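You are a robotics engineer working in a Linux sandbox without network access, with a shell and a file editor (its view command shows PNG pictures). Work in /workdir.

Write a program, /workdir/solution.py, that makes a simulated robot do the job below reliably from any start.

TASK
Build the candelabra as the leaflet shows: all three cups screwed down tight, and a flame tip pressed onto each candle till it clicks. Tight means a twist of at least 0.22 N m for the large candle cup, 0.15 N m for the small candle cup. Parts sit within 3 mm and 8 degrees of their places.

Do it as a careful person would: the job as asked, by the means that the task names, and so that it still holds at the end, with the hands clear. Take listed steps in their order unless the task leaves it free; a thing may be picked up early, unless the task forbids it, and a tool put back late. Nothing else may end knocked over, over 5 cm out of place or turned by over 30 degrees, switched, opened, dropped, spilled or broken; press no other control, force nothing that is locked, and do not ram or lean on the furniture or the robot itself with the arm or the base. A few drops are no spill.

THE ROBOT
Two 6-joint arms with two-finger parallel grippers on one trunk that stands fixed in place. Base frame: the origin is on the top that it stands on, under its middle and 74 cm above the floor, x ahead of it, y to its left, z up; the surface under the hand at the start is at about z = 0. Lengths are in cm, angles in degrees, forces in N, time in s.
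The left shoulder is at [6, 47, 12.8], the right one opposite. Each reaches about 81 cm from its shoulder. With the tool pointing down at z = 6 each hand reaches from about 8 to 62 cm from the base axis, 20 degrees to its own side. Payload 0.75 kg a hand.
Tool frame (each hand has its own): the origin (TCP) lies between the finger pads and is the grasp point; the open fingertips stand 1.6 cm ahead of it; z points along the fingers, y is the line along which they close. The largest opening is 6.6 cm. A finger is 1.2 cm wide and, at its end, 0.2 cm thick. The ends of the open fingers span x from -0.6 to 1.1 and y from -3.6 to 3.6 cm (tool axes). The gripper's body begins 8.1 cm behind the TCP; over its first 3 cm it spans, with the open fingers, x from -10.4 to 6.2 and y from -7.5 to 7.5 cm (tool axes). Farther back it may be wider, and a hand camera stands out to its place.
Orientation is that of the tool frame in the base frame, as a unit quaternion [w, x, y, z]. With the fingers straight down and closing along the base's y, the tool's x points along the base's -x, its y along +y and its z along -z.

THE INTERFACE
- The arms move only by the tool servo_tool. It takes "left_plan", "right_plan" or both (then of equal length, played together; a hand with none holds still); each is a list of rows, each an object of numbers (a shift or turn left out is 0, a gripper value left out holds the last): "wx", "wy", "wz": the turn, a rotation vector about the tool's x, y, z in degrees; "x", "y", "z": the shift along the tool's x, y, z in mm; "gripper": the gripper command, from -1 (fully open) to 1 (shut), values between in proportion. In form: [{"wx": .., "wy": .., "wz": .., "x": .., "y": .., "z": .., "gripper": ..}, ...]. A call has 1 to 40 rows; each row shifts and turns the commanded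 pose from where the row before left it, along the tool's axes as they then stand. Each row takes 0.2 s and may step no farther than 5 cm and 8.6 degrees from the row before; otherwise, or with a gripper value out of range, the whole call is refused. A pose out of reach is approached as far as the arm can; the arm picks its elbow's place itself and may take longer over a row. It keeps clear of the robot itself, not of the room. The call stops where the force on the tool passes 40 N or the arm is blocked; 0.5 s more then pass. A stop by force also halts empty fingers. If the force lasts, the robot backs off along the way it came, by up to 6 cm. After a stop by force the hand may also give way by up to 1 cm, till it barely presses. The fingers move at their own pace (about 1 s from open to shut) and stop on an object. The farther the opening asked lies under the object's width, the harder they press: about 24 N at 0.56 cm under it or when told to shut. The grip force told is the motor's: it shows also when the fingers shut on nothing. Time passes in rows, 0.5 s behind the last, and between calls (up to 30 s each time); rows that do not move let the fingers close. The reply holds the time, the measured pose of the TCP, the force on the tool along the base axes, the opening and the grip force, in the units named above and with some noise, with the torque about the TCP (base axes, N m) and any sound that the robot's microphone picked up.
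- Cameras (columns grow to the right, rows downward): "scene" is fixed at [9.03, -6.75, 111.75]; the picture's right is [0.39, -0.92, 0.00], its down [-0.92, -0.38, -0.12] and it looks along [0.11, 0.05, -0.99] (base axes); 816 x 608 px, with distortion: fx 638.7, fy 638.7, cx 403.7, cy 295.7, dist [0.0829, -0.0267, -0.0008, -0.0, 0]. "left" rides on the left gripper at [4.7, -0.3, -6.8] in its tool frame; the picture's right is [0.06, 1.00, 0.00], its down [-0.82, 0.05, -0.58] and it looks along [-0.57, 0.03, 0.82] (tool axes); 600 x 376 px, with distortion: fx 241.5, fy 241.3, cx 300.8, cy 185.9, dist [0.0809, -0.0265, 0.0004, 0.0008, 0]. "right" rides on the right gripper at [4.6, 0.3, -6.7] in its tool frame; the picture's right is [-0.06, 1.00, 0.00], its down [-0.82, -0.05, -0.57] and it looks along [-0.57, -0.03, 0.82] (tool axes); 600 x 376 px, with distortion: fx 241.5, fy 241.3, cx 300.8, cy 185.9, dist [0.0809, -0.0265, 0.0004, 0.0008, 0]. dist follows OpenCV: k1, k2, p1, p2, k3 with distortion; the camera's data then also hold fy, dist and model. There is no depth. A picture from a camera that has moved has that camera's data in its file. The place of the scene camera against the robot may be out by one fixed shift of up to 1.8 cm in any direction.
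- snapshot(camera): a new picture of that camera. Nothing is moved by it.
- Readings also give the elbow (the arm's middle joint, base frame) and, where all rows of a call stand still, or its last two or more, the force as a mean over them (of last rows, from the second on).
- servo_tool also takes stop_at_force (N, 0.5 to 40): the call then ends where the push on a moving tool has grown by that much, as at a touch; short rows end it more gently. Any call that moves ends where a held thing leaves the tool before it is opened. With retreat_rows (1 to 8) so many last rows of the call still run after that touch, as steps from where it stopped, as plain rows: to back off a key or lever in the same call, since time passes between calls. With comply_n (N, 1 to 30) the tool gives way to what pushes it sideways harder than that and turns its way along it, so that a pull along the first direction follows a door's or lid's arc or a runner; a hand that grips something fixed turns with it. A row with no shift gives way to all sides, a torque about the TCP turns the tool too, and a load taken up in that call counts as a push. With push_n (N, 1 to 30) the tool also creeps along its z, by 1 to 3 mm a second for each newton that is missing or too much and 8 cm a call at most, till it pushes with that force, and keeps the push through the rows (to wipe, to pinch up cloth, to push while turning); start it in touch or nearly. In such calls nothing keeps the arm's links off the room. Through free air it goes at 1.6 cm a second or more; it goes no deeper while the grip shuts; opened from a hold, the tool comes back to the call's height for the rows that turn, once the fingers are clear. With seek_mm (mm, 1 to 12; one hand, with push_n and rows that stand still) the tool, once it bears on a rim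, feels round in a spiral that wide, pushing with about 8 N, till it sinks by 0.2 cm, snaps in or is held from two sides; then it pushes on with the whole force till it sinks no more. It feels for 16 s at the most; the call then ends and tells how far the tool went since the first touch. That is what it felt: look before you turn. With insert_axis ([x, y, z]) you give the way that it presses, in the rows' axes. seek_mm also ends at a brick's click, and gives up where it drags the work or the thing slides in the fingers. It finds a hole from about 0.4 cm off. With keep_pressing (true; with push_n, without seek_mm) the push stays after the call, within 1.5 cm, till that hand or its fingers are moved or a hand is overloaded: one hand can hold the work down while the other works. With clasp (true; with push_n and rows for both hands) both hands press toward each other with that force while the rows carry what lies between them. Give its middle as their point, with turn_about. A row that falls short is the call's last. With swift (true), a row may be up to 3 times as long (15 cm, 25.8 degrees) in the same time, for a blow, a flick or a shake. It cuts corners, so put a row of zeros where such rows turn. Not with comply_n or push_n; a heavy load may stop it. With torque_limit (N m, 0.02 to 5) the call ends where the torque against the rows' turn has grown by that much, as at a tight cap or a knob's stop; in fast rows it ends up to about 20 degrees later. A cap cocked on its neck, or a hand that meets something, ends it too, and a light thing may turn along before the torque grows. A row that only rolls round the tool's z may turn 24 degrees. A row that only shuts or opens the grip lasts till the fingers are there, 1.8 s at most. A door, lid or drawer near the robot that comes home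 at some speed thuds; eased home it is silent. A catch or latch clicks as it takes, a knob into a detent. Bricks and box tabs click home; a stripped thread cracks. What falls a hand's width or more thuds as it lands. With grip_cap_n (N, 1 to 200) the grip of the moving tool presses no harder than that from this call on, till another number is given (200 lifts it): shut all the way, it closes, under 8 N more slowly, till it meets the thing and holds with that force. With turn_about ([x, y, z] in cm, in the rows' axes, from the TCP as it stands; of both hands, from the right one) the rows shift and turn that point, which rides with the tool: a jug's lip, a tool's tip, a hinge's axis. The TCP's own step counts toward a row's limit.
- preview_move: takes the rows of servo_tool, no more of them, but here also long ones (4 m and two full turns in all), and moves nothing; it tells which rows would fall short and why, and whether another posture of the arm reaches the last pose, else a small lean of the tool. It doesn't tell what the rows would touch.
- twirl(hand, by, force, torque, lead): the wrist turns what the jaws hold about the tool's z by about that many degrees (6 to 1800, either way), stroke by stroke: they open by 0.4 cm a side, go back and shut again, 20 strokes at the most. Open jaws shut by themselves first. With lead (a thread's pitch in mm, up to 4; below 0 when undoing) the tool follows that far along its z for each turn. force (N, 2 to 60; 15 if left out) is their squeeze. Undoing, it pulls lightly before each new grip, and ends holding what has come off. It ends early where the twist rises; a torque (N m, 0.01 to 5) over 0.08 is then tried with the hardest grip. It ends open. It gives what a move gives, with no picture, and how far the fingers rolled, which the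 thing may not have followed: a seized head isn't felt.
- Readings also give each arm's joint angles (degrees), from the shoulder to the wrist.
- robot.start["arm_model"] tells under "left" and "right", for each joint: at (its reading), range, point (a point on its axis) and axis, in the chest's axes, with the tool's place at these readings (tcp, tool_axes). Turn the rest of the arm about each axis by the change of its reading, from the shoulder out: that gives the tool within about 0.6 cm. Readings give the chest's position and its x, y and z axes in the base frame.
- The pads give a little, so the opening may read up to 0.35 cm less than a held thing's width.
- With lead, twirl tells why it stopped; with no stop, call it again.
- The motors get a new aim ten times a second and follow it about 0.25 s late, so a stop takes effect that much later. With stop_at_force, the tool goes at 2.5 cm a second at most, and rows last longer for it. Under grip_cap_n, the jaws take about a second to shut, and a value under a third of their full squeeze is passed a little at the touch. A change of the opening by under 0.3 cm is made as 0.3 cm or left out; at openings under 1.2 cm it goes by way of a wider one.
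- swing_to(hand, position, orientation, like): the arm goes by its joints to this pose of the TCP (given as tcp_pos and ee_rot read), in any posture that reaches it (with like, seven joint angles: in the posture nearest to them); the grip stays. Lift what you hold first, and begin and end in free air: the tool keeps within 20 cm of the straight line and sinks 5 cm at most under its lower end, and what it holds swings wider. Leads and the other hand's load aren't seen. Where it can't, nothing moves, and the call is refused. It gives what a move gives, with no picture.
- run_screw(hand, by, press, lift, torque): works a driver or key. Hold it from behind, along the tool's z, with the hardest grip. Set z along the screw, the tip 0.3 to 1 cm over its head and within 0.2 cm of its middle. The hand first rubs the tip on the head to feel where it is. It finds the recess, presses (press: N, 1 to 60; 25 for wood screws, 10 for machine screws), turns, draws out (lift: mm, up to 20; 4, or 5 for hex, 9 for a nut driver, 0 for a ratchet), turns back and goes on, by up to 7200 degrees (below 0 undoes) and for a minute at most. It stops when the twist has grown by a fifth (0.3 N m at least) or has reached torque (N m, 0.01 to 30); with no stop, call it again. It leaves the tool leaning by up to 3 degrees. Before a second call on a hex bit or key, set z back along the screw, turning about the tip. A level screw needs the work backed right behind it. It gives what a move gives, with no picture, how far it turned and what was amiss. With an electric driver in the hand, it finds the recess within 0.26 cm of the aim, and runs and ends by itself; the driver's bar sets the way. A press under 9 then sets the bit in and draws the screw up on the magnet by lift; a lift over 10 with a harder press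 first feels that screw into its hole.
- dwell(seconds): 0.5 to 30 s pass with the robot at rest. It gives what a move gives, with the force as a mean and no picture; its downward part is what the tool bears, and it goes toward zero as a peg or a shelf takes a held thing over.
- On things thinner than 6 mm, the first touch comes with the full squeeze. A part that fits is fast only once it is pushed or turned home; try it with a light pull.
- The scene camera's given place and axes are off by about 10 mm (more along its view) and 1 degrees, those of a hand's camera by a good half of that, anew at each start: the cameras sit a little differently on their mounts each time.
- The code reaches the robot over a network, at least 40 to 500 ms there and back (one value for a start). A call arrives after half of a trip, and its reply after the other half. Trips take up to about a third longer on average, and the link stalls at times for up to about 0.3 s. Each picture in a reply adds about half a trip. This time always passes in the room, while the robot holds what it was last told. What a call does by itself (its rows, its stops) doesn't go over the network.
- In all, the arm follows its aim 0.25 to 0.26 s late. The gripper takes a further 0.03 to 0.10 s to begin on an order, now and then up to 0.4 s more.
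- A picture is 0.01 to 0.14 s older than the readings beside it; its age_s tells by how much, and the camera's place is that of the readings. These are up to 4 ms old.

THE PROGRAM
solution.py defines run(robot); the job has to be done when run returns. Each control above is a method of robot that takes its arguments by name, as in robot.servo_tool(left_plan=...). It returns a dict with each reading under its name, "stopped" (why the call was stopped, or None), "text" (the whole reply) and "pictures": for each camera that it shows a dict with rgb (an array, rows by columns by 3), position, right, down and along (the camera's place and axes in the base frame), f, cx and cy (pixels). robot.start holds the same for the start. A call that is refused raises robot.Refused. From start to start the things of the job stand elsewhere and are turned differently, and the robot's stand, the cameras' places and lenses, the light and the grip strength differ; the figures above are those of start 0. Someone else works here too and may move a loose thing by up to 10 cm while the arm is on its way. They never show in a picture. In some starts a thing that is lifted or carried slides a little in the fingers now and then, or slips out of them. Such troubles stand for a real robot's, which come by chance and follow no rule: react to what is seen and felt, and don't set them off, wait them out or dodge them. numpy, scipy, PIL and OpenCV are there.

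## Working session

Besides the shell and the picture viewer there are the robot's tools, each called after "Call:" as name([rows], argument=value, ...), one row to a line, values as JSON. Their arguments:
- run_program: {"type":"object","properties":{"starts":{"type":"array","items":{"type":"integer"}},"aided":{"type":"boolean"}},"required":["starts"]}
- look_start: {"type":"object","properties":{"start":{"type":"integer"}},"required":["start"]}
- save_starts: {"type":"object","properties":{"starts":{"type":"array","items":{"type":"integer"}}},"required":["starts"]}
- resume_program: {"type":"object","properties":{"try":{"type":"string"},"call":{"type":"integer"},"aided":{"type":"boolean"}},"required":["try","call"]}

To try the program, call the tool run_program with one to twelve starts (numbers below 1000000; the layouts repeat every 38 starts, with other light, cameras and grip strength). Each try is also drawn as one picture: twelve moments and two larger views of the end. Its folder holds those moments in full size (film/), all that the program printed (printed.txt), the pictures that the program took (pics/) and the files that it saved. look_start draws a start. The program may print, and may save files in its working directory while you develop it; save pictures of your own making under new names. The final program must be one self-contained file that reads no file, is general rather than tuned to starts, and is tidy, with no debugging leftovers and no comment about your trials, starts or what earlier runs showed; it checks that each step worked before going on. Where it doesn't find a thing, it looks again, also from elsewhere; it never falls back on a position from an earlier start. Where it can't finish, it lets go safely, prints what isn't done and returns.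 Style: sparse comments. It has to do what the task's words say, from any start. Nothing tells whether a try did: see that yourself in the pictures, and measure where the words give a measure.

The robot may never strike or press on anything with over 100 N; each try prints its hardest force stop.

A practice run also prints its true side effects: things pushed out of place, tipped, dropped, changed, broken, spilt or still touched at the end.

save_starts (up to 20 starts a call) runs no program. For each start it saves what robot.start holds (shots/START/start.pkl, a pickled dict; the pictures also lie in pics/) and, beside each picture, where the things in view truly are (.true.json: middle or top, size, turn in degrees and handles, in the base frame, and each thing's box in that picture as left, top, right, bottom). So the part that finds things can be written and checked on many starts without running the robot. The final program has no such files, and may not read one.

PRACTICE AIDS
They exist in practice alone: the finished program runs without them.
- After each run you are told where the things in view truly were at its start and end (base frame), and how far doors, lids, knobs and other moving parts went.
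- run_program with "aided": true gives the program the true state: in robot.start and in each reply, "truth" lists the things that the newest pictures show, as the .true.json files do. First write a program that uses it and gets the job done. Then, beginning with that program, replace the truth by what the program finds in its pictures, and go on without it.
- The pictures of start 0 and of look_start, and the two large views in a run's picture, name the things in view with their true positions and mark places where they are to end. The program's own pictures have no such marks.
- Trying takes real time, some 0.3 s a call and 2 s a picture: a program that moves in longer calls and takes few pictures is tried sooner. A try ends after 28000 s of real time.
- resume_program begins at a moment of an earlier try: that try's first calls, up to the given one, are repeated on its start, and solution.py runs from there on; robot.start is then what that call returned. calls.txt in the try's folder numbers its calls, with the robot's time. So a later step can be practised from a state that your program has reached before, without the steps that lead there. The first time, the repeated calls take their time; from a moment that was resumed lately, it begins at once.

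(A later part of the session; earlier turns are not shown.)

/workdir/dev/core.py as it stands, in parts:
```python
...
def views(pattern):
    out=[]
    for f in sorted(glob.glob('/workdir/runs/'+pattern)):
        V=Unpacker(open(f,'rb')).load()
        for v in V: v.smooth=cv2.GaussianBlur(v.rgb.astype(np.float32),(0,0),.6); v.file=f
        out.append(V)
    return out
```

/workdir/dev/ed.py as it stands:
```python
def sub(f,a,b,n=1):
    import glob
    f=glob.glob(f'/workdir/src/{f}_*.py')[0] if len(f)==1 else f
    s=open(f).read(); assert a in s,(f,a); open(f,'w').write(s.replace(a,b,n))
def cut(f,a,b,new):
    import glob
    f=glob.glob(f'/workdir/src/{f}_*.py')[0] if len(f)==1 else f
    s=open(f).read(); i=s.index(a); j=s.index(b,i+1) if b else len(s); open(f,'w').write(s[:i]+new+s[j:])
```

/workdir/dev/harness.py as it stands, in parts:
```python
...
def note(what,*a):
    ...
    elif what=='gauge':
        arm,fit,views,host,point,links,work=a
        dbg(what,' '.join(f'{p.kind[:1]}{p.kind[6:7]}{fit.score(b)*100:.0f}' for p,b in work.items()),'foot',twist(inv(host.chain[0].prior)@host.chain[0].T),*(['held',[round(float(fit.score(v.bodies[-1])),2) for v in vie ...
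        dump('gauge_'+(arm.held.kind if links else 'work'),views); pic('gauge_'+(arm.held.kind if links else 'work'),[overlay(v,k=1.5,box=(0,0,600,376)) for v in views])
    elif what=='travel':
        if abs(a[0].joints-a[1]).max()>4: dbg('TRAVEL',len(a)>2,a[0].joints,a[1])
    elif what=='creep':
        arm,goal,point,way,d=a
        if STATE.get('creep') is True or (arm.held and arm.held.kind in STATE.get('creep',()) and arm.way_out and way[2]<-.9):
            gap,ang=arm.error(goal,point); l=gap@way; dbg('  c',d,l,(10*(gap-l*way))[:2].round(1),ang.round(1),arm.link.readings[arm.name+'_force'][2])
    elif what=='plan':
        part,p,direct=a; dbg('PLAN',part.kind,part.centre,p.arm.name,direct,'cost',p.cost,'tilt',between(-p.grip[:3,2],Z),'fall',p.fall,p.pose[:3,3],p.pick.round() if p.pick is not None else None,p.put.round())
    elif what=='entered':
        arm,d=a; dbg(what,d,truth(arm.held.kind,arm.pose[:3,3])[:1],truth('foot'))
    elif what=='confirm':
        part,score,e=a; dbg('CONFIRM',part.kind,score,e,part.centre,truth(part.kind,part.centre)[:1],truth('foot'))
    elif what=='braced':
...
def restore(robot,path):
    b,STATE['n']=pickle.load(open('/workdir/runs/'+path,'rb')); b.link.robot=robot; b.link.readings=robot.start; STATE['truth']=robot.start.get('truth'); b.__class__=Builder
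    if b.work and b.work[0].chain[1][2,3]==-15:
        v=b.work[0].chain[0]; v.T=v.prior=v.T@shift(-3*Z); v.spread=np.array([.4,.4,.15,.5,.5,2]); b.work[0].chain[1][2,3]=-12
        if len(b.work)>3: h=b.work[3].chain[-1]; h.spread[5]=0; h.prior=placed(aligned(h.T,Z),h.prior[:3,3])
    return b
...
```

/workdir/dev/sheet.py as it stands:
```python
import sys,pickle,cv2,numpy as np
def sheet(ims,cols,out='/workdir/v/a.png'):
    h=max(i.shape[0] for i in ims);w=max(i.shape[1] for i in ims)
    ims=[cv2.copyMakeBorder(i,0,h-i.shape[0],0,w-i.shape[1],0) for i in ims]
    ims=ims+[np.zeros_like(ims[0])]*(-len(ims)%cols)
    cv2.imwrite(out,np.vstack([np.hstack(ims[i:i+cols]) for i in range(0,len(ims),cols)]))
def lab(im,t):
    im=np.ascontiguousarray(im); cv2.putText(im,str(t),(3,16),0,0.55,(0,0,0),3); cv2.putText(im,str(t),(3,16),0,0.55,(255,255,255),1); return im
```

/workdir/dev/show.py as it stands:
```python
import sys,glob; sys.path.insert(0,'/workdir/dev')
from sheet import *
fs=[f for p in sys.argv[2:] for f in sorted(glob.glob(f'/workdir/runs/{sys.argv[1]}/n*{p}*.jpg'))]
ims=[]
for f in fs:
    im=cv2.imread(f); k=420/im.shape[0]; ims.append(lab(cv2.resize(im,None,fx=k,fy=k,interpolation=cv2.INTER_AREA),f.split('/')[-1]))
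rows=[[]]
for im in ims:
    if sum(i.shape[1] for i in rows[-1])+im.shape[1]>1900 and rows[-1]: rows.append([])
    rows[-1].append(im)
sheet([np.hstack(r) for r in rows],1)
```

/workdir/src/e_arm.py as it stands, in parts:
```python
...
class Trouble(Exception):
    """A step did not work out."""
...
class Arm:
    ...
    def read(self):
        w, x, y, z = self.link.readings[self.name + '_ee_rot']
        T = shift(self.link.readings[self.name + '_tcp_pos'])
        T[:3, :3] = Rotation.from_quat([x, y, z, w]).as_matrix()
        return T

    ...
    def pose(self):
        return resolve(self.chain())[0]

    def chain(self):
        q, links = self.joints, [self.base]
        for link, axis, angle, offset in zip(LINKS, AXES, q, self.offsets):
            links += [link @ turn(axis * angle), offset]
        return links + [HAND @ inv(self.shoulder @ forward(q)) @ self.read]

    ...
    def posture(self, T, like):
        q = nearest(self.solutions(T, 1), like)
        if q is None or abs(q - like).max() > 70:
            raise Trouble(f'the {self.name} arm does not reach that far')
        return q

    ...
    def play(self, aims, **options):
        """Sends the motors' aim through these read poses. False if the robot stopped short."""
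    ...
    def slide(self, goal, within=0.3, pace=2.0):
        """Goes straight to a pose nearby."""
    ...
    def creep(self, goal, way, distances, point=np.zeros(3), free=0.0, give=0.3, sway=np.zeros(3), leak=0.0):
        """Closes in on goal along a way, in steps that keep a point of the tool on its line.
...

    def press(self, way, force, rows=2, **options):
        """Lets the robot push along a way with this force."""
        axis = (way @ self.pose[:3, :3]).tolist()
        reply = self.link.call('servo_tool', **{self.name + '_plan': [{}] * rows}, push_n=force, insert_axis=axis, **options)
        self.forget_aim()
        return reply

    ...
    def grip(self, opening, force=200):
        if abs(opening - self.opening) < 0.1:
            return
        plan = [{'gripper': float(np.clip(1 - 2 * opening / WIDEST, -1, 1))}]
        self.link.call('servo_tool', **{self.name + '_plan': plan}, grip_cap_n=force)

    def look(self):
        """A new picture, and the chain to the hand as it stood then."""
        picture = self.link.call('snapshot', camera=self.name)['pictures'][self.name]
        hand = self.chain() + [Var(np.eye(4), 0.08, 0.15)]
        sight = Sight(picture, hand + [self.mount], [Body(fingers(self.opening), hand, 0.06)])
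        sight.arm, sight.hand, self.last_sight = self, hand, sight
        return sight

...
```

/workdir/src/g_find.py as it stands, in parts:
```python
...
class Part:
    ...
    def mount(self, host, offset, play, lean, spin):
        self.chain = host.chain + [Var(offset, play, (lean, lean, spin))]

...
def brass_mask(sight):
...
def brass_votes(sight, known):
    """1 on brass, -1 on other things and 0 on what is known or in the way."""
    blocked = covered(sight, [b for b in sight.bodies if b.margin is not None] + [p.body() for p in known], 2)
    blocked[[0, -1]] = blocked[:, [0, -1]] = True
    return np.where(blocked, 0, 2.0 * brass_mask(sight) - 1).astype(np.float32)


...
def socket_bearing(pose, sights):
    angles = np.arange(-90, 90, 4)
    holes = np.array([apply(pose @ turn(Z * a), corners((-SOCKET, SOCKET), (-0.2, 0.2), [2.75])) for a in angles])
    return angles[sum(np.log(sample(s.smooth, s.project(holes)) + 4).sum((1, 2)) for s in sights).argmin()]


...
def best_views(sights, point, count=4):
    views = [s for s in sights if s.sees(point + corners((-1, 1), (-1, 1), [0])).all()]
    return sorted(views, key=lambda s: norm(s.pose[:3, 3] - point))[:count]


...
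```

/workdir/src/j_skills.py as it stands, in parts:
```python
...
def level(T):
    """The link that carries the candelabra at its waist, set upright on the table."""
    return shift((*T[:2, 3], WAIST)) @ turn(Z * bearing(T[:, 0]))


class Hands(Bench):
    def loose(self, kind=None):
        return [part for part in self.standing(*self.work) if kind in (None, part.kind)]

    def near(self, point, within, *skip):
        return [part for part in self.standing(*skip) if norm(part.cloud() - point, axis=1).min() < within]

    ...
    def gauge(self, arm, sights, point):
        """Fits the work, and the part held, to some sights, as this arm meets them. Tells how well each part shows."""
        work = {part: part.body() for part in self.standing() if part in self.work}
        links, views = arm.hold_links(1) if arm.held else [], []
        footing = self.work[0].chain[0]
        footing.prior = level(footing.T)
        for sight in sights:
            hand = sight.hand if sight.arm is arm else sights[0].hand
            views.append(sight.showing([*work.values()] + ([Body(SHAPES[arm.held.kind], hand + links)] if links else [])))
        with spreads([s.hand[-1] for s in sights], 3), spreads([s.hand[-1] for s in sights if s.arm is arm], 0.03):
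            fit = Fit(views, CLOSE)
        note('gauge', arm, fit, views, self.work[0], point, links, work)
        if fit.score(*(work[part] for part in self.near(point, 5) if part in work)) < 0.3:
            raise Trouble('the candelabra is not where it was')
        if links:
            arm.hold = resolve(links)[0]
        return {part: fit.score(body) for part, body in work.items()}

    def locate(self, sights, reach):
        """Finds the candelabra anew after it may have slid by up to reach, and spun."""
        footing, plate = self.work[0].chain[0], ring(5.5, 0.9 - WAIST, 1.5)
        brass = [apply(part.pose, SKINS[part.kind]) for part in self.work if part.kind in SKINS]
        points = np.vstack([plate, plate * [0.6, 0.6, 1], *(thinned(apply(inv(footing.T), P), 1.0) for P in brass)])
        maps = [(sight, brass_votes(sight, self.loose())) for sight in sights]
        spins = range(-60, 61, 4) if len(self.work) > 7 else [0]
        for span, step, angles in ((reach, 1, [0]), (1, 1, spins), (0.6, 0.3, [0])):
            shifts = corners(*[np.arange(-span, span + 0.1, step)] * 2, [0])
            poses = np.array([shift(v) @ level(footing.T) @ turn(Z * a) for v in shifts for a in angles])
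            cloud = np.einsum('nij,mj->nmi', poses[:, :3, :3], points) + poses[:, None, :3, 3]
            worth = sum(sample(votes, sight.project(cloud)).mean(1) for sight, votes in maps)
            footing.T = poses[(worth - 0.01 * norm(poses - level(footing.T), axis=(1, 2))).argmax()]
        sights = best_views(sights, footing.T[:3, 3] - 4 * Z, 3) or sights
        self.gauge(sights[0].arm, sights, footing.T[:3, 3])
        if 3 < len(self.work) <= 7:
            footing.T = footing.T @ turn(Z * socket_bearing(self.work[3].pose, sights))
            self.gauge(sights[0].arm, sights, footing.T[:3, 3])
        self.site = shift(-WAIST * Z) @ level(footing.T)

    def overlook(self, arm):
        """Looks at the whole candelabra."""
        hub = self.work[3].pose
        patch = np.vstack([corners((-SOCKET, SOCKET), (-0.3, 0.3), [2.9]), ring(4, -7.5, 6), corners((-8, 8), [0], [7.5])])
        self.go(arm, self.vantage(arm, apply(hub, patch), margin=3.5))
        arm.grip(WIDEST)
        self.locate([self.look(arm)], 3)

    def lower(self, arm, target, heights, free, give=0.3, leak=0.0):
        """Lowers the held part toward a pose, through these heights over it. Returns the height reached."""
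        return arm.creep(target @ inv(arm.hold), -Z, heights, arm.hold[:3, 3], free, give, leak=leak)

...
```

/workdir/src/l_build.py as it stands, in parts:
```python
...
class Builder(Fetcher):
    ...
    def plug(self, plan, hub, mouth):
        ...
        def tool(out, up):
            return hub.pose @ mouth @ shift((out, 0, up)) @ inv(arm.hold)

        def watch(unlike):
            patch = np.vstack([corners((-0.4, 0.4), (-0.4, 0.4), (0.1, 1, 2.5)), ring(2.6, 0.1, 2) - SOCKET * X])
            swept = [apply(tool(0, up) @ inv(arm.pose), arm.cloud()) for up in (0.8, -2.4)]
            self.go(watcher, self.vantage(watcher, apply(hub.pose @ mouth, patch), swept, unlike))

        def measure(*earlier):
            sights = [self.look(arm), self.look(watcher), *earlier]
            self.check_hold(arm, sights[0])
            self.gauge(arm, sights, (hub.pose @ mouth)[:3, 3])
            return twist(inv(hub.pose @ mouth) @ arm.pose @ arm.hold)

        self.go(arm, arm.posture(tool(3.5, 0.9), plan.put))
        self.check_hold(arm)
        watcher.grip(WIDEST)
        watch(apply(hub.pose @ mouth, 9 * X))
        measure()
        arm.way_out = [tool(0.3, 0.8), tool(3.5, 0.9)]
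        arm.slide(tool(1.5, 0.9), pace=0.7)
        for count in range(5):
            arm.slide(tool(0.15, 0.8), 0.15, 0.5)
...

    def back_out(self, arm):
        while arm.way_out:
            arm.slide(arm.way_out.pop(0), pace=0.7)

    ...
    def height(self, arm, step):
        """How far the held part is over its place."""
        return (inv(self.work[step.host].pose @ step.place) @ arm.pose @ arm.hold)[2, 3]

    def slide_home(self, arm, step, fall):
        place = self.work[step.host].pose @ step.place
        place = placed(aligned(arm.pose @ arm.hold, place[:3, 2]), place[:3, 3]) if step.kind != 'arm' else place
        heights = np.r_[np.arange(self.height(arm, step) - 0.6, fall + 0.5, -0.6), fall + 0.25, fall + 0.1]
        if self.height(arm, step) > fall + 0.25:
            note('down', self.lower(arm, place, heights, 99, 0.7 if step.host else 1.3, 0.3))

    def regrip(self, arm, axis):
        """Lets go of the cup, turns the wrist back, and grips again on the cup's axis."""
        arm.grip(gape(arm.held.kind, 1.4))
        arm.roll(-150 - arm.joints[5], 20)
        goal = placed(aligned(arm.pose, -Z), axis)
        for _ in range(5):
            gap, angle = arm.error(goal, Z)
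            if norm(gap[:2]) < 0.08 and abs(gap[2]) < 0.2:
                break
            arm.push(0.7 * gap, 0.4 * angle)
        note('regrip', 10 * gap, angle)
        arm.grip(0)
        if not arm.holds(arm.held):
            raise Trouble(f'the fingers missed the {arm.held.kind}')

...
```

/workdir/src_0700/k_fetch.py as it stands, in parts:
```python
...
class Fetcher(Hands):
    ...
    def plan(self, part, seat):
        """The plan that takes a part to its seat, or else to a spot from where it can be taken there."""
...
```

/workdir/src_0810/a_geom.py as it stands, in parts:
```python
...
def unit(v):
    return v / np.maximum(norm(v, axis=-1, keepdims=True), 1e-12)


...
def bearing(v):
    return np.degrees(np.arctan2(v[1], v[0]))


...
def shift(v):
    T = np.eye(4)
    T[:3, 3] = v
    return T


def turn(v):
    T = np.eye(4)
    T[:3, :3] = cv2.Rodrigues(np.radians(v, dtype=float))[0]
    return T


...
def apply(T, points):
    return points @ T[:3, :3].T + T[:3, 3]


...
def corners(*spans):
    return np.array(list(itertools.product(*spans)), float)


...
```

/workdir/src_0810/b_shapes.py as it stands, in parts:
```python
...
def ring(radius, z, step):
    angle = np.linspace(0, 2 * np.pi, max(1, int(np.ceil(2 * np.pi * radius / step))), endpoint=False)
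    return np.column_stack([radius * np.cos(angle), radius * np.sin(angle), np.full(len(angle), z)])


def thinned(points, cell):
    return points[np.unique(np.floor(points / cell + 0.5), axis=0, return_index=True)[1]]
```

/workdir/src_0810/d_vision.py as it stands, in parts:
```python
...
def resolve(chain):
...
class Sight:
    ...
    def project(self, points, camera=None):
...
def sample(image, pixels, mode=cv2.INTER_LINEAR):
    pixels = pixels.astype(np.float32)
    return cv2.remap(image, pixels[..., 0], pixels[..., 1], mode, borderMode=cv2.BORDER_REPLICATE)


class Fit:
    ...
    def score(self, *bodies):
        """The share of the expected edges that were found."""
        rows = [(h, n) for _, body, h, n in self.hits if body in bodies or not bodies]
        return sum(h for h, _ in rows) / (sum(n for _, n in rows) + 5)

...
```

```bash
cd /workdir; cat runs/038_start14/debug.txt | cut -c1-220 | grep -v review | head -75; python dev/show.py 038_start14 gauge_work | head -3
```

```text
#600 gauge f77 b84 v75 uc83 lc39 lp78 h66 foot [ 0.01 -0.03  0.16  0.35 -0.21 -1.78]
#600 gauge f74 b84 v78 uc82 lc39 lp79 h72 foot [ 0.    0.01  0.16  0.35 -0.16  0.33]
#600 PLAN arm [42.73  6.78  0.86] left True cost 2.88 tilt 80.0 fall 0.0 [22.31  8.78 10.33] [-56.  41.  69.  16.  62. 107.] [-36.  22. 109. -85.  79. 128.]
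#603 resight arm 0.82 [42.74  6.83  0.52] tilt 89.85 [([42.6, 7.1, 0.7], -82.0, 90)]
#607 resight arm 0.75 [42.68  6.82  0.57] tilt 90.92 [([42.6, 7.1, 0.7], -82.0, 90)]
#613 reached 0.14 (array([-0.03,  0.05, -0.15]), array([ 0.54,  0.24, -0.31]))
#620 hold arm [0.71 0.68 0.64] open 1.66 [-0.06  0.03 -0.18 -0.28 -0.67  0.31]
#623 hold arm [0.65 0.65 0.62] open 1.66 [ 0.03 -0.02 -0.02 -0.04  0.27 -0.29]
#627 hold arm [0.63 0.59 0.56] open 1.66 [ 0.01 -0.   -0.01 -0.03  0.39 -0.08]
#627 gauge f85 b70 v60 uc80 lc68 lp61 h77 foot [-0.23 -0.12  0.21 -0.4   0.07 -0.36] held [0.61, 0.86] [ 0.    0.   -0.    0.01  0.01 -0.05] doubt [0.3  0.44 0.25]
#633 hold arm [0.64 0.61 0.57] open 1.66 [-0.   -0.    0.02  0.03 -0.22  0.04]
#633 gauge f83 b65 v59 uc73 lc71 lp66 h78 foot [ 0.06  0.01  0.23 -0.21 -0.12 -0.29] held [0.63, 0.8] [-0.01  0.    0.    0.01 -0.14  0.11] doubt [0.22 0.31 0.17]
#634 CHECKPOINT over7 cpu 10.57 t 981.8
#635   c 0.75 0.78 [-1.   1.4] [ 0.3  0.4 -0.1] -4.4
#636   c 0.7 0.69 [-0.6  0.3] [0.2 0.5 0.2] -3.6
#637   c 0.6 0.52 [ 0.1 -1. ] [-0.5  0.9  0.5] -4.6
#638   c 0.5 0.5 [ 0.6 -0.6] [-0.6  0.8  0.3] -3.0
#639   c 0.4 0.51 [ 0.9 -0.6] [-0.6  0.6  0.4] -1.6
#640   c 0.3 0.52 [ 0.8 -0.6] [-0.5  0.7  0.4] 0.4
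#641   c 0.2 0.61 [ 0.9 -0.1] [-0.1  0.8  0.4] 2.2
#642   c 0.1 0.44 [1.  0.9] [0.5 0.9 0.1] 3.4
#643   c 0.0 0.21 [2.1 0.3] [0.2 0.2 0.3] 1.0
#644   c -0.2 0.1 [2.1 0.8] [0.3 0.  0.3] 3.1
#645   c -0.4 -0.02 [1.3 0.1] [ 0.7 -0.7  0.2] 3.1
#645 entered 0.02 [([24.9, 7.3, 15.9], -29.0, 1)] [([20.6, 9.6, 9.9], 4.0, 0)]
#647 hold arm [0.63 0.6  0.56] open 1.66 [ 0.02  0.   -0.03 -0.02  0.2  -0.2 ]
#647 gauge f80 b65 v57 uc64 lc66 lp62 h77 foot [ 0.03  0.11  0.18  0.11 -0.11  0.94] held [0.58, 0.72] [-0.04  0.02  0.04  0.02 -0.29  0.58] doubt [0.24 0.33 0.18]
#647 peg [-0.06 -0.18  0.   -1.3  -0.2  -1.81]
#657 hold arm [0.61 0.59 0.56] open 1.66 [ 0.02 -0.03 -0.01 -0.02  0.2  -0.49]
#657 gauge f81 b78 v54 uc81 lc74 lp70 h81 foot [ 0.03 -0.05  0.21 -0.21 -0.15  0.03] held [0.6, 0.68, 0.68] [-0.01  0.01  0.02  0.    0.    0.16] doubt [0.21 0.29 0.17]
#658 CHECKPOINT over7 cpu 15.4 t 1007.2
#659   c 0.75 0.92 [-1.8  1. ] [-0.9  0.5 -0.3] -2.5
#660   c 0.7 0.81 [-1.6  0.8] [-0.7  0.7 -0.3] -2.3
#661   c 0.6 0.65 [-0.6  0. ] [-0.7  0.7 -0.3] -2.9
#662   c 0.5 0.65 [-0.4  0. ] [-0.5  0.8 -0.3] -0.8
#663   c 0.4 0.66 [-0.   0.1] [-0.1  0.9 -0.1] 1.7
#664   c 0.3 0.56 [ 0.7 -0.1] [-0.   1.  -0.1] 2.9
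#665   c 0.2 0.47 [ 1.2 -0.5] [-0.   0.7  0. ] 3.4
#666   c 0.1 0.12 [ 0.9 -0.6] [-0.1  0.6  0.1] 2.5
#667   c 0.0 0.16 [0.4 1.2] [ 0.4  0.2 -0.1] 2.8
#668   c -0.2 -0.11 [1.2 0.4] [ 0.4 -0.1  0.2] 3.3
#669   c -0.4 -0.25 [0.8 0.6] [ 0.6 -0.4  0. ] 3.7
#670   c -0.6 -0.5 [0.9 0.4] [ 0.6 -0.5  0. ] 3.7
#671   c -0.8 -0.71 [0.8 0.4] [ 0.7 -0.9  0.1] 3.4
#671 entered 0.71 [([25.1, 7.5, 15.2], -27.0, 2)] [([20.6, 9.6, 9.9], 4.0, 0)]
#673 hold arm [0.61 0.58 0.54] open 1.66 [-0.   -0.02  0.01 -0.01  0.17 -0.12]
#673 gauge f75 b77 v68 uc81 lc77 lp77 h69 foot [-0.03  0.02  0.17 -0.16  0.33  0.4 ] held [0.62, 0.81] [-0.02  0.01  0.02  0.01 -0.01  0.32] doubt [0.26 0.3  0.19]
#673 peg [-0.03 -0.04 -0.63 -1.08 -0.75 -0.85]
#677 down 0.73
#686 gauge f81 b61 v71 uc83 lc74 a74 lp69 h60 foot [ 0.03  0.    0.1   0.22 -0.48 -0.43]
#686 CONFIRM arm 0.74 [-0.05 -0.02  0.97 -0.46  2.06  0.39] [25.2   7.2  14.48] [([25.1, 7.4, 14.4], -28.0, 2)] [([20.6, 9.6, 9.9], 4.0, 0)]
#686 TROUBLE the arm sits 1.0 cm too high | confirm < fit < attempt
#693 gauge f76 b56 v50 uc66 lc74 a18 lp73 h69 foot [ 0.05 -0.05  0.11 -0.12 -0.16  0.45]
#693 FOUND [] missing []
#695 gauge f74 b0 v42 uc70 lc28 a13 lp77 h65 foot [ 0.01  0.04  0.02 -0.09 -0.37  0.38]
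#699 gauge f71 b0 v41 uc69 lc37 a16 lp75 h71 foot [ 0.03  0.01  0.04  0.16 -0.3  -0.24]
#705 reached -0.25 (array([ 0.15, -0.02,  0.38]), array([-0.26, -0.53, -0.07]))
#706 TROUBLE the fingers missed the arm | take < take_again < fit < attempt
#717 gauge f77 b52 v56 uc61 lc77 a17 lp85 h61 foot [-0.05 -0.05  0.07 -0.09 -0.12 -1.51]
#717 FOUND [] missing []
#719 gauge f0 b53 v46 uc76 lc78 a22 lp79 h55 foot [ 0.   -0.02  0.16  0.3  -0.36 -2.03]
#723 gauge f0 b31 v43 uc77 lc0 a28 lp0 h59 foot [-0.08  0.01  0.22 -0.05 -0.02 -0.8 ]
#729 reached -0.05 (array([-0.01,  0.04,  0.03]), array([-0.07,  0.08, -0.16]))
#730 TROUBLE the fingers missed the arm | take < take_again < fit < attempt
#740 gauge f75 b43 v58 uc57 lc79 a15 lp81 h62 foot [ 0.13  0.    0.13 -0.09 -0.09 -1.64]
#740 FOUND [] missing []
#742 gauge f0 b59 v62 uc75 lc79 a17 lp78 h51 foot [-0.04 -0.    0.15  0.21 -0.3  -2.03]
#746 gauge f0 b27 v27 uc77 lc0 a26 lp0 h48 foot [-0.13 -0.01  0.18 -0.12 -0.23 -1.11]
#752 reached -0.05 (array([ 0.03,  0.06, -0.  ]), array([-0.12,  0.32, -0.23]))
#753 TROUBLE the fingers missed the arm | take < take_again < fit < attempt
#762 gauge f79 b57 v59 uc60 lc77 a20 lp84 h65 foot [ 0.11  0.01  0.09  0.01 -0.15 -2.02]
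#762 FOUND [] missing []
#764 gauge f0 b58 v67 uc66 lc81 a22 lp84 h55 foot [ 0.02  0.    0.18  0.12 -0.1  -1.49]
#768 gauge f0 b30 v35 uc68 lc0 a26 lp17 h58 foot [-0.15 -0.05  0.18  0.1  -0.2  -1.46]
#774 reached 0.03 (array([-0.05,  0.04, -0.09]), array([-0.23, -0.18, -0.31]))
```

```bash
cd /workdir; python - <<'E'
import sys; sys.path.insert(0,'dev')
from ed import *
cut('j',"    def locate(","    def overlook",'''    def locate(self, sights, reach):
        """Finds the candelabra anew after it may have slid by up to reach, and spun."""
        footing = self.work[0].chain[0]

        def skin(parts):
            return [thinned(apply(inv(footing.T) @ part.pose, SKINS[part.kind]), 1.0) for part in parts if part.kind in SKINS]

        def vote(points, moves, known):
            poses = np.array([shift(v) @ level(footing.T) @ turn(Z * angle) for v, angle in moves])
            cloud = np.einsum('nij,mj->nmi', poses[:, :3, :3], np.vstack(points)) + poses[:, None, :3, 3]
            worth = sum(sample(brass_votes(sight, known), sight.project(cloud)).mean(1) for sight in sights)
            footing.T = poses[(worth - [0.01 * norm(v) + 0.003 * abs(angle) for v, angle in moves]).argmax()]

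        column = [ring(5.8, 0.6 - WAIST, 1), ring(3.5, 1.8 - WAIST, 1.5), *skin(self.work[:7])]
        for span, step in ((reach, 1), (0.75, 0.25)):
            vote(column, [(v, 0) for v in corners(*[np.arange(-span, span + 0.1, step)] * 2, [0])], self.loose())
        if len(self.work) > 7:
            vote(skin(self.work[7:]), [(0 * Z, angle) for angle in range(-40, 41, 2)], self.loose() + self.work[:7])
        sights = best_views(sights, footing.T[:3, 3] - 4 * Z, 3) or sights
        self.gauge(sights[0].arm, sights, footing.T[:3, 3])
        if 3 < len(self.work) <= 7:
            footing.T = footing.T @ turn(Z * socket_bearing(self.work[3].pose, sights))
            self.gauge(sights[0].arm, sights, footing.T[:3, 3])
        self.site = shift(-WAIST * Z) @ level(footing.T)

''')
sub('g',"""    return np.where(blocked, 0, 2.0 * brass_mask(sight) - 1).astype(np.float32)""","""    return np.where(blocked, 0, 2.0 * ndimage.binary_dilation(brass_mask(sight)) - 1).astype(np.float32)""")
sub('e',"    def press(self","""    def rock(self, point, lean):
        \"\"\"Rocks the tool once round, about a point in its axes.\"\"\"
        pivot = shift(apply(self.aim, point))
        self.play([pivot @ turn(v) @ inv(pivot) @ self.aim for v in [*ring(lean, 0, 0.8 * lean), lean * X, 0 * X]])

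    def press(self""")
cut('l',"        heights = np.r_[np.arange(self.height(arm, step) - 0.6","    def regrip",'''        for lean in (1, 1.5, 2, 2, 2.5, 2.5):
            if self.height(arm, step) < fall + 0.2:
                return
            heights = np.r_[np.arange(self.height(arm, step) - 0.6, fall + 0.5, -0.6), fall + 0.25, fall + 0.05]
            if self.lower(arm, place, heights, 99, 0.6 if step.host else 1.0, 0.3) > fall + 0.2:
                note('stuck', self.height(arm, step), arm.link.readings[arm.name + '_force'])
                arm.rock(apply(arm.hold, Z), lean)
            note('down', self.height(arm, step))

''')
cut('l',"        self.go(arm, arm.posture(tool(3.5, 0.9), plan.put))","    def back_out",'''        self.go(arm, arm.posture(tool(3.2, 2.6), plan.put))
        watcher.grip(WIDEST)
        watch(apply(hub.pose @ mouth, 9 * X))
        measure()
        point, way = arm.hold[:3, 3], (hub.pose @ mouth)[:3, :3] @ unit(-X - Z)
        sway = arm.sway(tool(0, 0), way, point)
        for count in range(5):
            arm.way_out = [tool(0.5, 0.7), tool(3.2, 2.6)]
            arm.creep(tool(0.08, 0), way, (3, 2.6, 2.2, 1.8, 1.5, 1.2), point, sway=sway)
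            earlier = [self.look(watcher)] if count else []
            if earlier:
                watch(earlier[0].pose[:3, 3])
            note('peg', measure(*earlier))
            point = arm.hold[:3, 3]
            arm.creep(tool(0.08, 0), way, np.arange(1, -0.41, -0.2), point, 0.3, 0.4, sway)
            depth = -arm.creep(tool(0, 0), -Z, (-0.3, -0.5, -0.7, -0.9), point, 0, 0.45)
            note('entered', arm, depth)
            peg = measure()
            note('peg', peg)
            if min(depth, -peg[2]) > 0.3 and norm(peg[:2]) < 0.25 and norm(peg[3:5]) < 4:
                return
            arm.creep(shift((0.7 + depth) * Z) @ arm.pose, Z, np.linspace(0.7 + depth, 0, 6)[1:], point)
            arm.slide(tool(2.8, 2.6), pace=0.7)
        raise Trouble('the peg does not go into its socket')

''')
sub('l',"for up in (0.8, -2.4)]","for up in (0.8, -2.4)]")
s=open('dev/harness.py').read()
s=s.replace("way[2]<-.9","way[2]<-.6")
open('dev/harness.py','w').write(s)
E
cat > /tmp/z.py <<'E'
import sys,os; sys.path.insert(0,'/workdir/dev'); os.chdir('/tmp')
from harness import *
class R: start={}
for pat in ('v0693','v0717','v0740','v0762','v0686'):
  for spin,dx in ((0,0),(20,2),(-25,-7)):
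    b=restore(R,'038_start14/ck_over7.pkl'); a=b.arms[0]; p=a.held; a.held=None
    b.work.append(p); p.mount(b.work[3],STEPS[6].place@shift(.97*Z),.04,1,1.5)
    V=views(f'038_start14/{pat}_gauge_work.pkl')[0]
    for v in V: v.bodies=[x for x in v.bodies if x.margin is not None]; v.arm=b.arms[v.arm.name=='right']
    f=b.work[0].chain[0]; f.T=shift((dx,dx/2,0))@f.T@turn(Z*spin); t=time.time()
    try: b.locate(V,11)
    except Trouble as e: print(e)
    print(pat,len(V),spin,f.T[:3,3],bearing(b.work[3].pose[:,0]).round(1),round(time.time()-t,1))
E
python /tmp/z.py; cut -c1-120 /tmp/debug.txt | head -5
```

```text
v0693 3 0 [20.74  9.59 12.11] -28.4 1.3
v0693 3 20 [20.74  9.59 12.11] -28.4 1.2
v0693 3 -25 [20.74  9.59 12.11] -28.3 1.3
v0717 2 0 [20.72  9.6  12.07] -28.3 0.8
v0717 2 20 [20.72  9.6  12.07] -28.2 0.9
v0717 2 -25 [20.72  9.6  12.07] -28.1 0.8
v0740 2 0 [20.76  9.62 12.13] -28.1 0.8
v0740 2 20 [20.76  9.62 12.13] -28.2 0.9
v0740 2 -25 [20.76  9.62 12.13] -28.0 0.8
v0762 2 0 [20.71  9.6  12.08] -28.1 0.8
v0762 2 20 [20.71  9.6  12.08] -28.1 0.9
v0762 2 -25 [20.71  9.6  12.08] -27.9 0.8
v0686 1 0 [20.68  9.61 12.11] -27.7 0.6
v0686 1 20 [20.68  9.61 12.11] -28.8 0.6
the candelabra is not where it was
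v0686 1 -25 [ 6.13  5.22 11.97] -93.7 0.6
#658 gauge f77 b67 v50 uc73 lc74 a84 lp73 h77 foot [ 0.06  0.03  0.11  0.09 -0.18 -0.14]
#658 gauge f76 b67 v50 uc72 lc74 a84 lp74 h76 foot [ 0.06  0.03  0.11  0.08 -0.18 -0.15]
#658 gauge f77 b67 v50 uc73 lc73 a84 lp73 h76 foot [ 0.06  0.03  0.11  0.08 -0.18 -1.01]
#658 gauge f77 b52 v54 uc68 lc79 a81 lp83 h69 foot [ 0.04  0.03  0.07  0.01 -0.14  0.04]
#658 gauge f77 b52 v52 uc66 lc79 a81 lp83 h68 foot [ 0.04  0.03  0.07  0.01 -0.14  0.06]
```

```bash
cd /workdir; python - <<'E'
import sys; sys.path.insert(0,'dev')
from ed import *
sub('j',"""        if fit.score(*(work[part] for part in self.near(point, 5) if part in work)) < 0.3:
            raise Trouble""","""        if fit.score(*(work[part] for part in self.near(point, 5) if part in work)) < 0.3:
            footing.T = level(self.site)
            raise Trouble""")
sub('j',"""        if links:
            arm.hold = resolve(links)[0]
        return {part""","""        if links:
            arm.hold = resolve(links)[0]
        self.site = shift(-WAIST * Z) @ level(footing.T)
        return {part""")
sub('j',"""            self.gauge(sights[0].arm, sights, footing.T[:3, 3])
        self.site = shift(-WAIST * Z) @ level(footing.T)
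""","""            self.gauge(sights[0].arm, sights, footing.T[:3, 3])
""")
s=open('dev/harness.py').read()
s=s.replace("b.work[0].chain[1][2,3]=-12\n","b.work[0].chain[1][2,3]=-12; b.site=shift(-12*Z)@level(v.T)\n")
open('dev/harness.py','w').write(s)
E
```

```text
(no output)
```

Call:
resume_program(try="035_start14", call=597, aided=true)

```text
start 14: the program ran to its end; ended at 1716 s after 296 calls; force stops 0; side effects: none; picture: runs/039_start14/film.png
truly, at the start (base frame, cm): candelabra foot middle [17.0, -17.0, 9.9], turned 1.0 degrees; vase column middle [14.1, -3.0, 2.4], turned -129.0 degrees; column bead middle [19.3, -31.5, 1.0], turned -48.0 degrees; arm hub middle [14.4, 8.6, 1.4], turned 112.0 degrees; upper column middle [34.8, 8.3, 2.8], turned 10.0 degrees; large drip pan middle [31.4, -18.5, 2.6], turned -88.0 degrees; candle arm middle [42.6, 7.1, 0.7], turned -82.0 degrees; small drip pan middle [31.7, -27.0, 2.6], turned -88.0 degrees; candle arm middle [27.2, 0.8, 1.5], turned -155.0 degrees; small drip pan middle [31.1, -10.0, 2.6], turned -88.0 degrees; battery candle middle [43.5, -34.9, 3.4], turned 134.0 degrees; battery candle middle [23.4, -37.4, 3.4], turned 114.0 degrees; battery candle middle [29.5, -47.1, 3.4], turned 12.0 degrees; large candle cup middle [3.6, 30.0, 1.7], turned -69.0 degrees; small candle cup middle [35.9, -40.5, 1.7], turned -82.0 degrees; small candle cup middle [45.1, -12.7, 1.7], turned 12.0 degrees
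truly, at the end (base frame, cm): candelabra foot middle [20.6, 9.6, 9.9], turned 4.0 degrees; vase column middle [20.6, 9.6, 5.4], turned 157.0 degrees; arm hub middle [20.6, 9.7, 11.2], turned -28.0 degrees; upper column middle [20.5, 9.7, 15.4], turned 72.0 degrees; large drip pan middle [20.6, 9.6, 18.7], turned 1.0 degrees; candle arm middle [25.1, 7.3, 13.5], turned -28.0 degrees; small drip pan middle [31.7, -27.1, 2.6], turned -88.0 degrees; candle arm middle [13.6, 6.1, 0.7], turned 149.0 degrees; small drip pan middle [31.0, -10.2, 2.6], turned -88.0 degrees; battery candle middle [43.5, -34.9, 3.4], turned 134.0 degrees; battery candle middle [23.4, -37.4, 3.4], turned 114.0 degrees; battery candle middle [29.5, -47.1, 3.4], turned 12.0 degrees; large candle cup middle [20.6, 9.6, 20.3], turned -91.0 degrees; small candle cup middle [35.9, -40.5, 1.7], turned -82.0 degrees; small candle cup middle [45.1, -12.7, 1.7], turned 12.0 degrees; flame tip middle [20.9, 34.6, 3.7], turned -75.0 degrees
Trouble: the hand met something.
Trouble: no arm is to be found.
Trouble: the arm is not where it was.
Trouble: the arm is not where it was.
Trouble: the arm is not where it was.
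Trouble: the arm is not where it was.
failed
```

```bash
cd /workdir; cat runs/039_start14/debug.txt | cut -c1-220 | grep -v review | head -120
```

```text
#600 gauge f74 b84 v74 uc84 lc45 lp81 h68 foot [ 0.19  0.31  0.21  0.31 -0.19 -1.77]
#600 gauge f75 b83 v75 uc84 lc47 lp82 h72 foot [ 0.    0.    0.21  0.3  -0.16 -1.23]
#600 PLAN arm [42.73  6.78  0.86] left True cost 2.91 tilt 80.0 fall 0.0 [22.36  8.87 10.38] [-56.  41.  69.  16.  62. 107.] [-36.  20. 111. -87.  77. 129.]
#603 resight arm 0.81 [42.74  6.83  0.55] tilt 90.43 [([42.6, 7.1, 0.7], -82.0, 90)]
#607 resight arm 0.76 [42.69  6.83  0.59] tilt 90.47 [([42.6, 7.1, 0.7], -82.0, 90)]
#613 reached 0.04 (array([-0.07, -0.03, -0.05]), array([ 0.04,  0.17, -0.  ]))
#620 hold arm [0.71 0.7  0.67] open 1.66 [-0.06  0.02 -0.16 -0.13 -0.64  0.04]
#626 hold arm [0.58 0.55 0.55] open 1.66 [ 0.02 -0.01 -0.01 -0.06  0.75 -0.16]
#626 gauge f83 b68 v61 uc80 lc73 lp73 h75 foot [-0.22 -0.13  0.19 -0.26  0.11 -2.34] held [0.61, 0.85] [-0.    0.    0.01 -0.    0.29 -0.07] doubt [0.31 0.47 0.22]
#627   c 3 3.32 [-1.9 -0.7] [-0.5 -0.1 -2.8] -3.5
#628   c 2.6 2.63 [-0.2 -1. ] [ 0.5 -0.8 -2.4] -2.6
#629   c 2.2 2.46 [ 2.1 -1.9] [ 1.4 -0.9 -1.6] 0.1
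#630   c 1.8 2.11 [ 1.7 -1.4] [ 1.8 -0.6 -1.6] 2.6
#631   c 1.5 1.72 [ 1.9 -0.9] [ 1.7 -0.6 -1.2] 2.9
#632   c 1.2 1.29 [ 0.8 -0. ] [ 1.5 -0.6 -1.1] 3.7
#634 hold arm [0.61 0.6  0.56] open 1.66 [ 0.01 -0.02 -0.03 -0.02 -0.4  -0.11]
#634 gauge f85 b70 v51 uc75 lc72 lp60 h79 foot [ 0.05  0.01  0.25 -0.1  -0.29 -0.49] held [0.63, 0.76] [-0.01  0.    0.    0.01 -0.36  0.17] doubt [0.24 0.32 0.18]
#634 peg [ 0.87 -0.04  0.89 -2.6   0.1   1.56]
#635   c 1.0 0.59 [-0.5  0.4] [ 1.3 -1.4 -0.7] 0.3
#636   c 0.8 0.58 [-0.4  0.2] [ 1.1 -1.6 -0.6] -0.4
#637   c 0.6 0.36 [-1.3 -0.2] [ 0.5 -1.4 -0.6] -2.9
#638   c 0.4 0.24 [-0.5  0.4] [ 0.4 -1.2 -0.1] -4.0
#639   c 0.2 0.05 [-1.2 -0. ] [-0.  -0.9  0.1] -5.1
#640   c 0.0 0.16 [-0.6  1.4] [-0.2 -0.2 -0.2] -3.8
#641   c -0.2 0.03 [0.1 1.2] [-0.4  0.1 -0. ] -3.7
#642   c -0.4 -0.15 [ 0.5 -0.2] [-0.6  0.3  0.3] -2.5
#643   c -0.3 -0.16 [ 0.9 -0.1] [-0.2  0.5  0.3] -1.1
#644   c -0.5 -0.18 [0.8 0. ] [-0.2  0.7  0.2] 0.1
#645   c -0.7 -0.18 [0.6 0.3] [0.4 0.9 0.5] 2.6
#645 entered 0.18 [([24.9, 7.3, 15.9], -29.0, 1)] [([20.6, 9.6, 9.9], 4.0, 0)]
#647 hold arm [0.6  0.57 0.53] open 1.66 [ 0.01  0.   -0.    0.03  0.52 -0.3 ]
#647 gauge f85 b65 v61 uc72 lc70 lp60 h82 foot [ 0.02  0.08  0.15 -0.21 -0.11  1.23] held [0.56, 0.75] [-0.02  0.02  0.01  0.01 -0.06  0.4 ] doubt [0.24 0.35 0.18]
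#647 peg [-0.   -0.13 -0.07  0.87 -1.15 -2.26]
#655   c 3 3.49 [-1.   0.6] [ 0.7 -0.8 -0.6] 1.6
#656   c 2.6 2.52 [-1.7  0.3] [ 1.  -1.4 -0.9] -0.5
#657   c 2.2 2.07 [-1.3  0.1] [ 1.  -2.1 -0.9] -2.5
#658   c 1.8 1.63 [-1.5 -0.3] [ 1.  -2.3 -0.9] -3.0
#659   c 1.5 1.64 [-0.9 -0.8] [ 1.2 -1.9 -1. ] -4.3
#660   c 1.2 1.42 [-1.5 -1.1] [ 1.  -1.4 -1.3] -3.8
#664 hold arm [0.62 0.6  0.56] open 1.66 [ 0.01 -0.02  0.   -0.05  0.14 -0.06]
#664 gauge f87 b79 v58 uc77 lc72 lp67 h77 foot [-0.04 -0.11  0.23 -0.02 -0.17 -1.28] held [0.59, 0.77, 0.77] [ 0.01  0.   -0.02 -0.01 -0.36  0.07] doubt [0.2  0.29 0.17]
#664 peg [ 1.11  0.29  0.83 -2.21  0.58  3.06]
#665   c 1.0 0.83 [-1.2 -2. ] [ 1.3 -1.1 -1.9] -3.5
#666   c 0.8 0.58 [ 1.2 -0.1] [ 1.1 -0.8 -1.4] -3.9
#667   c 0.6 0.59 [ 0.7 -0.6] [ 0.9 -0.5 -1. ] -3.2
#668   c 0.4 0.64 [ 0.9 -0.3] [ 1.   0.1 -0.5] -0.7
#669   c 0.2 0.47 [ 0.7 -0.3] [ 0.7  0.4 -0.2] -0.9
#670   c 0.0 0.38 [ 0.2 -0.9] [ 0.5  0.4 -0. ] 0.7
#671   c -0.2 0.24 [ 0.7 -0.3] [0.4 0.6 0.3] 2.6
#672   c -0.3 -0.05 [-1.8  1.4] [0.2 0.7 0. ] 5.4
#673   c -0.5 -0.09 [-0.9  1.6] [ 0.4  0.3 -0.1] 5.9
#674   c -0.7 -0.42 [0.1 0.4] [-0.   0.1 -0. ] 3.6
#675   c -0.9 -0.59 [0.1 0.6] [-0.1  0.2 -0.1] 5.0
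#675 entered 0.59 [([25.0, 7.3, 15.4], -29.0, 1)] [([20.6, 9.6, 9.9], 4.0, 0)]
#677 hold arm [0.61 0.59 0.54] open 1.66 [ 0.    0.01  0.    0.15  1.04 -0.75]
#677 gauge f82 b74 v57 uc75 lc67 lp64 h66 foot [ 0.02  0.09  0.17 -0.05 -0.    0.28] held [0.61, 0.77] [-0.02  0.01  0.03  0.02  0.15  0.37] doubt [0.21 0.28 0.17]
#677 peg [-0.01 -0.   -0.45  1.42  0.09 -1.08]
#681 down 0.04
#690 gauge f78 b71 v70 uc79 lc82 a81 lp68 h61 foot [ 0.04  0.02  0.12  0.22 -0.51 -0.48]
#690 CONFIRM arm 0.81 [-0.06 -0.02 -0.05 -0.12  1.48  1.36] [25.15  7.16 13.55] [([25.1, 7.3, 13.5], -28.0, 1)] [([20.6, 9.6, 9.9], 4.0, 0)]
#691 CHECKPOINT 7 cpu 16.04 t 1041.4
#691 PLAN arm [27.18  0.47  1.52] left True cost 4.64 tilt 25.0 fall 0.0 [19.08 10.51 10.27] [ -87.   54.   59.   50.   94. -123.] [-91.  -9. 118.  28.  63. -74.]
#696 resight arm 0.76 [27.47  0.73  1.28] tilt 23.36 [([27.2, 0.8, 1.5], -155.0, 29)]
#700 resight arm 0.51 [27.91  1.16  1.91] tilt 25.53 [([27.2, 0.8, 1.5], -155.0, 29)]
#706 reached 0.19 (array([-0.01, -0.  , -0.31]), array([ 0.63,  0.05, -0.27]))
#713 hold arm [0.42 0.47 0.5 ] open 1.57 [ 0.04  0.04  0.06 -1.    4.69  0.52]
#719 hold arm [0.48 0.47 0.47] open 1.57 [ 0.12  0.06 -0.33  0.35 -0.11  0.02]
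#719 gauge f73 b70 v52 uc88 lc78 a82 lp81 h69 foot [ 0.2  -0.    0.06 -0.05  0.65  0.8 ] held [0.53, 0.38] [ 0.19 -0.02 -0.41 -0.85 -0.69  0.56] doubt [0.41 0.59 0.43]
#720   c 3 3.06 [0.8 1.1] [0.3 1.4 2.1] 0.5
#721   c 2.6 2.66 [0.4 2.2] [0.8 2.1 1.8] 4.0
#722   c 2.2 2.28 [-0.1  0.8] [1.2 2.4 1.1] 3.6
#723   c 1.8 1.85 [-1.9 -0.5] [1.3 2.2 0.3] 2.7
#724   c 1.5 1.5 [-0.2 -1.1] [1.1 1.6 0. ] 1.7
#725   c 1.2 1.09 [ 0.6 -2.7] [ 0.4  1.6 -0. ] -0.2
#727 hold arm [0.47 0.41 0.43] open 1.57 [ 0.03  0.02 -0.11  0.65 -0.03 -0.42]
#727 gauge f73 b74 v57 uc86 lc82 a82 lp77 h64 foot [-0.02  0.03  0.15 -0.11  0.41  0.75] held [0.51, 0.38] [-0.04 -0.    0.08  0.34  0.33 -0.06] doubt [0.26 0.41 0.24]
#727 peg [ 1.02 -0.06  0.5   0.72  1.15 -1.59]
#728   c 1.0 0.74 [ 2.2 -3.8] [0.2 0.7 1.3] -4.2
#729   c 0.8 0.85 [1.  0.4] [0.4 0.9 1.1] -4.6
#730   c 0.6 0.6 [-0.  -0.2] [0.3 0.9 0.6] -3.2
#731   c 0.4 0.43 [-1.9 -0.4] [0.4 0.8 0. ] -3.5
#732   c 0.2 0.19 [-0.3  0.3] [0.2 0.5 0.1] -3.6
#733   c 0.0 0.02 [0.7 1.1] [ 0.1  0.1 -0.1] -3.1
#734   c -0.2 -0.12 [0.8 0.8] [-0.  -0.2  0.2] -2.6
#735   c -0.4 -0.13 [0.9 0.9] [-0.1 -0.7 -0. ] -3.4
#736   c -0.3 -0.11 [1.2 2.7] [ 0.1 -0.9  0.1] 1.5
#737 STOP servo_tool stopped in row 1 (left hand): the held thing left the tool; the commanded pose is now the measured one
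#737 TROUBLE the hand met something | creep < plug < bring < fit < attempt
#750 gauge f77 b71 v52 uc66 lc75 a80 lp77 h70 foot [ 0.09  0.08  0.12  0.09 -0.09  0.98]
#750 FOUND [] missing ['arm']
#766 gauge f79 b76 v49 uc74 lc74 a79 lp76 h73 foot [-0.01 -0.01  0.08  0.15 -0.15 -0.03]
#766 FOUND [] missing ['arm']
#773 gauge f79 b76 v49 uc75 lc74 a79 lp76 h73 foot [ 0.    0.    0.08  0.15 -0.15 -0.01]
#773 FOUND [] missing ['arm']
#790 gauge f79 b76 v49 uc75 lc74 a79 lp76 h73 foot [ 0.    0.    0.08  0.15 -0.15  0.01]
#790 FOUND [] missing ['arm']
#797 gauge f75 b73 v43 uc66 lc76 a80 lp77 h75 foot [-0.01  0.01  0.07  0.16 -0.1   0.15]
#797 FOUND [] missing ['arm']
#813 gauge f77 b67 v45 uc74 lc75 a82 lp77 h75 foot [-0.    0.01  0.05  0.22 -0.16 -0.02]
#813 FOUND [] missing ['arm']
#820 gauge f77 b67 v45 uc74 lc75 a81 lp76 h76 foot [-0.   -0.    0.05  0.22 -0.17 -0.02]
#820 FOUND [] missing ['arm']
#837 gauge f77 b67 v45 uc74 lc75 a82 lp76 h75 foot [ 0.    0.    0.05  0.22 -0.17  0.01]
#837 FOUND [] missing ['arm']
#837 TROUBLE no arm is to be found | stock < bring < fit < attempt
#844 gauge f79 b73 v45 uc70 lc79 a84 lp79 h74 foot [ 0.01  0.02  0.09  0.2  -0.13  0.02]
#844 FOUND [] missing ['arm']
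#860 gauge f79 b75 v44 uc77 lc79 a82 lp79 h75 foot [-0.   -0.01  0.09  0.22 -0.15 -0.09]
#860 FOUND [] missing ['arm']
#867 gauge f79 b75 v44 uc77 lc79 a81 lp79 h76 foot [ 0.    0.    0.09  0.21 -0.15 -0.01]
#867 FOUND [('arm', array([ 46.53, -58.33,   8.89]), np.float64(21.7321546598524))] missing []
#867 PLAN arm [ 46.53 -58.33   8.89] right False cost 2.06 tilt 65.0 fall 0.0 [ 14.69 -12.59   0.87] [  3.   2. 125. -64.  47. -87.] [ 83.  37.  78. -17.  83. 149.]
#869 resight arm 0.19 [ 46.49 -58.03   8.88] tilt 25.92 [([25.1, 7.3, 13.5], -28.0, 1)]
#869 TROUBLE the arm is not where it was | resight < take < fetch < bring < fit < attempt
#875 FOUND [] missing []
#875 PLAN arm [ 46.53 -58.33   8.89] right False cost 2.06 tilt 65.0 fall 0.0 [ 14.69 -12.59   0.87] [  3.   2. 125. -64.  47. -87.] [ 83.  37.  78. -17.  83. 149.]
#877 resight arm 0.17 [ 46.9  -57.99   8.92] tilt 6.69 [([25.1, 7.3, 13.5], -28.0, 1)]
#877 TROUBLE the arm is not where it was | resight < take < fetch < bring < fit < attempt
#883 FOUND [] missing []
#883 PLAN arm [ 46.53 -58.33   8.89] right False cost 2.06 tilt 65.0 fall 0.0 [ 14.69 -12.59   0.87] [  3.   2. 125. -64.  47. -87.] [ 83.  37.  78. -17.  83. 149.]
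```

```bash
cd /workdir; python dev/show.py 039_start14 0696 0700 0713 0727 0750; grep -n "#750\|#766" runs/039_start14/debug.txt | cut -c1-100 | head -30
```

```text
89:#750 gauge f77 b71 v52 uc66 lc75 a80 lp77 h70 foot [ 0.09  0.08  0.12  0.09 -0.09  0.98]
90:#750 review flame 0.93 [21.28 34.62  3.73]
91:#750 review flame 0.86 [24.85 21.05  3.71]
92:#750 review flame 0.87 [23.06 27.85  3.72]
93:#750 review small pan 0.61 [ 30.98 -10.21   2.55]
94:#750 FOUND [] missing ['arm']
95:#766 gauge f79 b76 v49 uc74 lc74 a79 lp76 h73 foot [-0.01 -0.01  0.08  0.15 -0.15 -0.03]
96:#766 review flame 0.93 [21.31 34.66  3.71]
97:#766 review flame 0.85 [24.85 21.04  3.71]
98:#766 review flame 0.88 [23.11 27.87  3.7 ]
99:#766 review small pan 0.61 [ 30.93 -10.27   2.57]
100:#766 FOUND [] missing ['arm']
```

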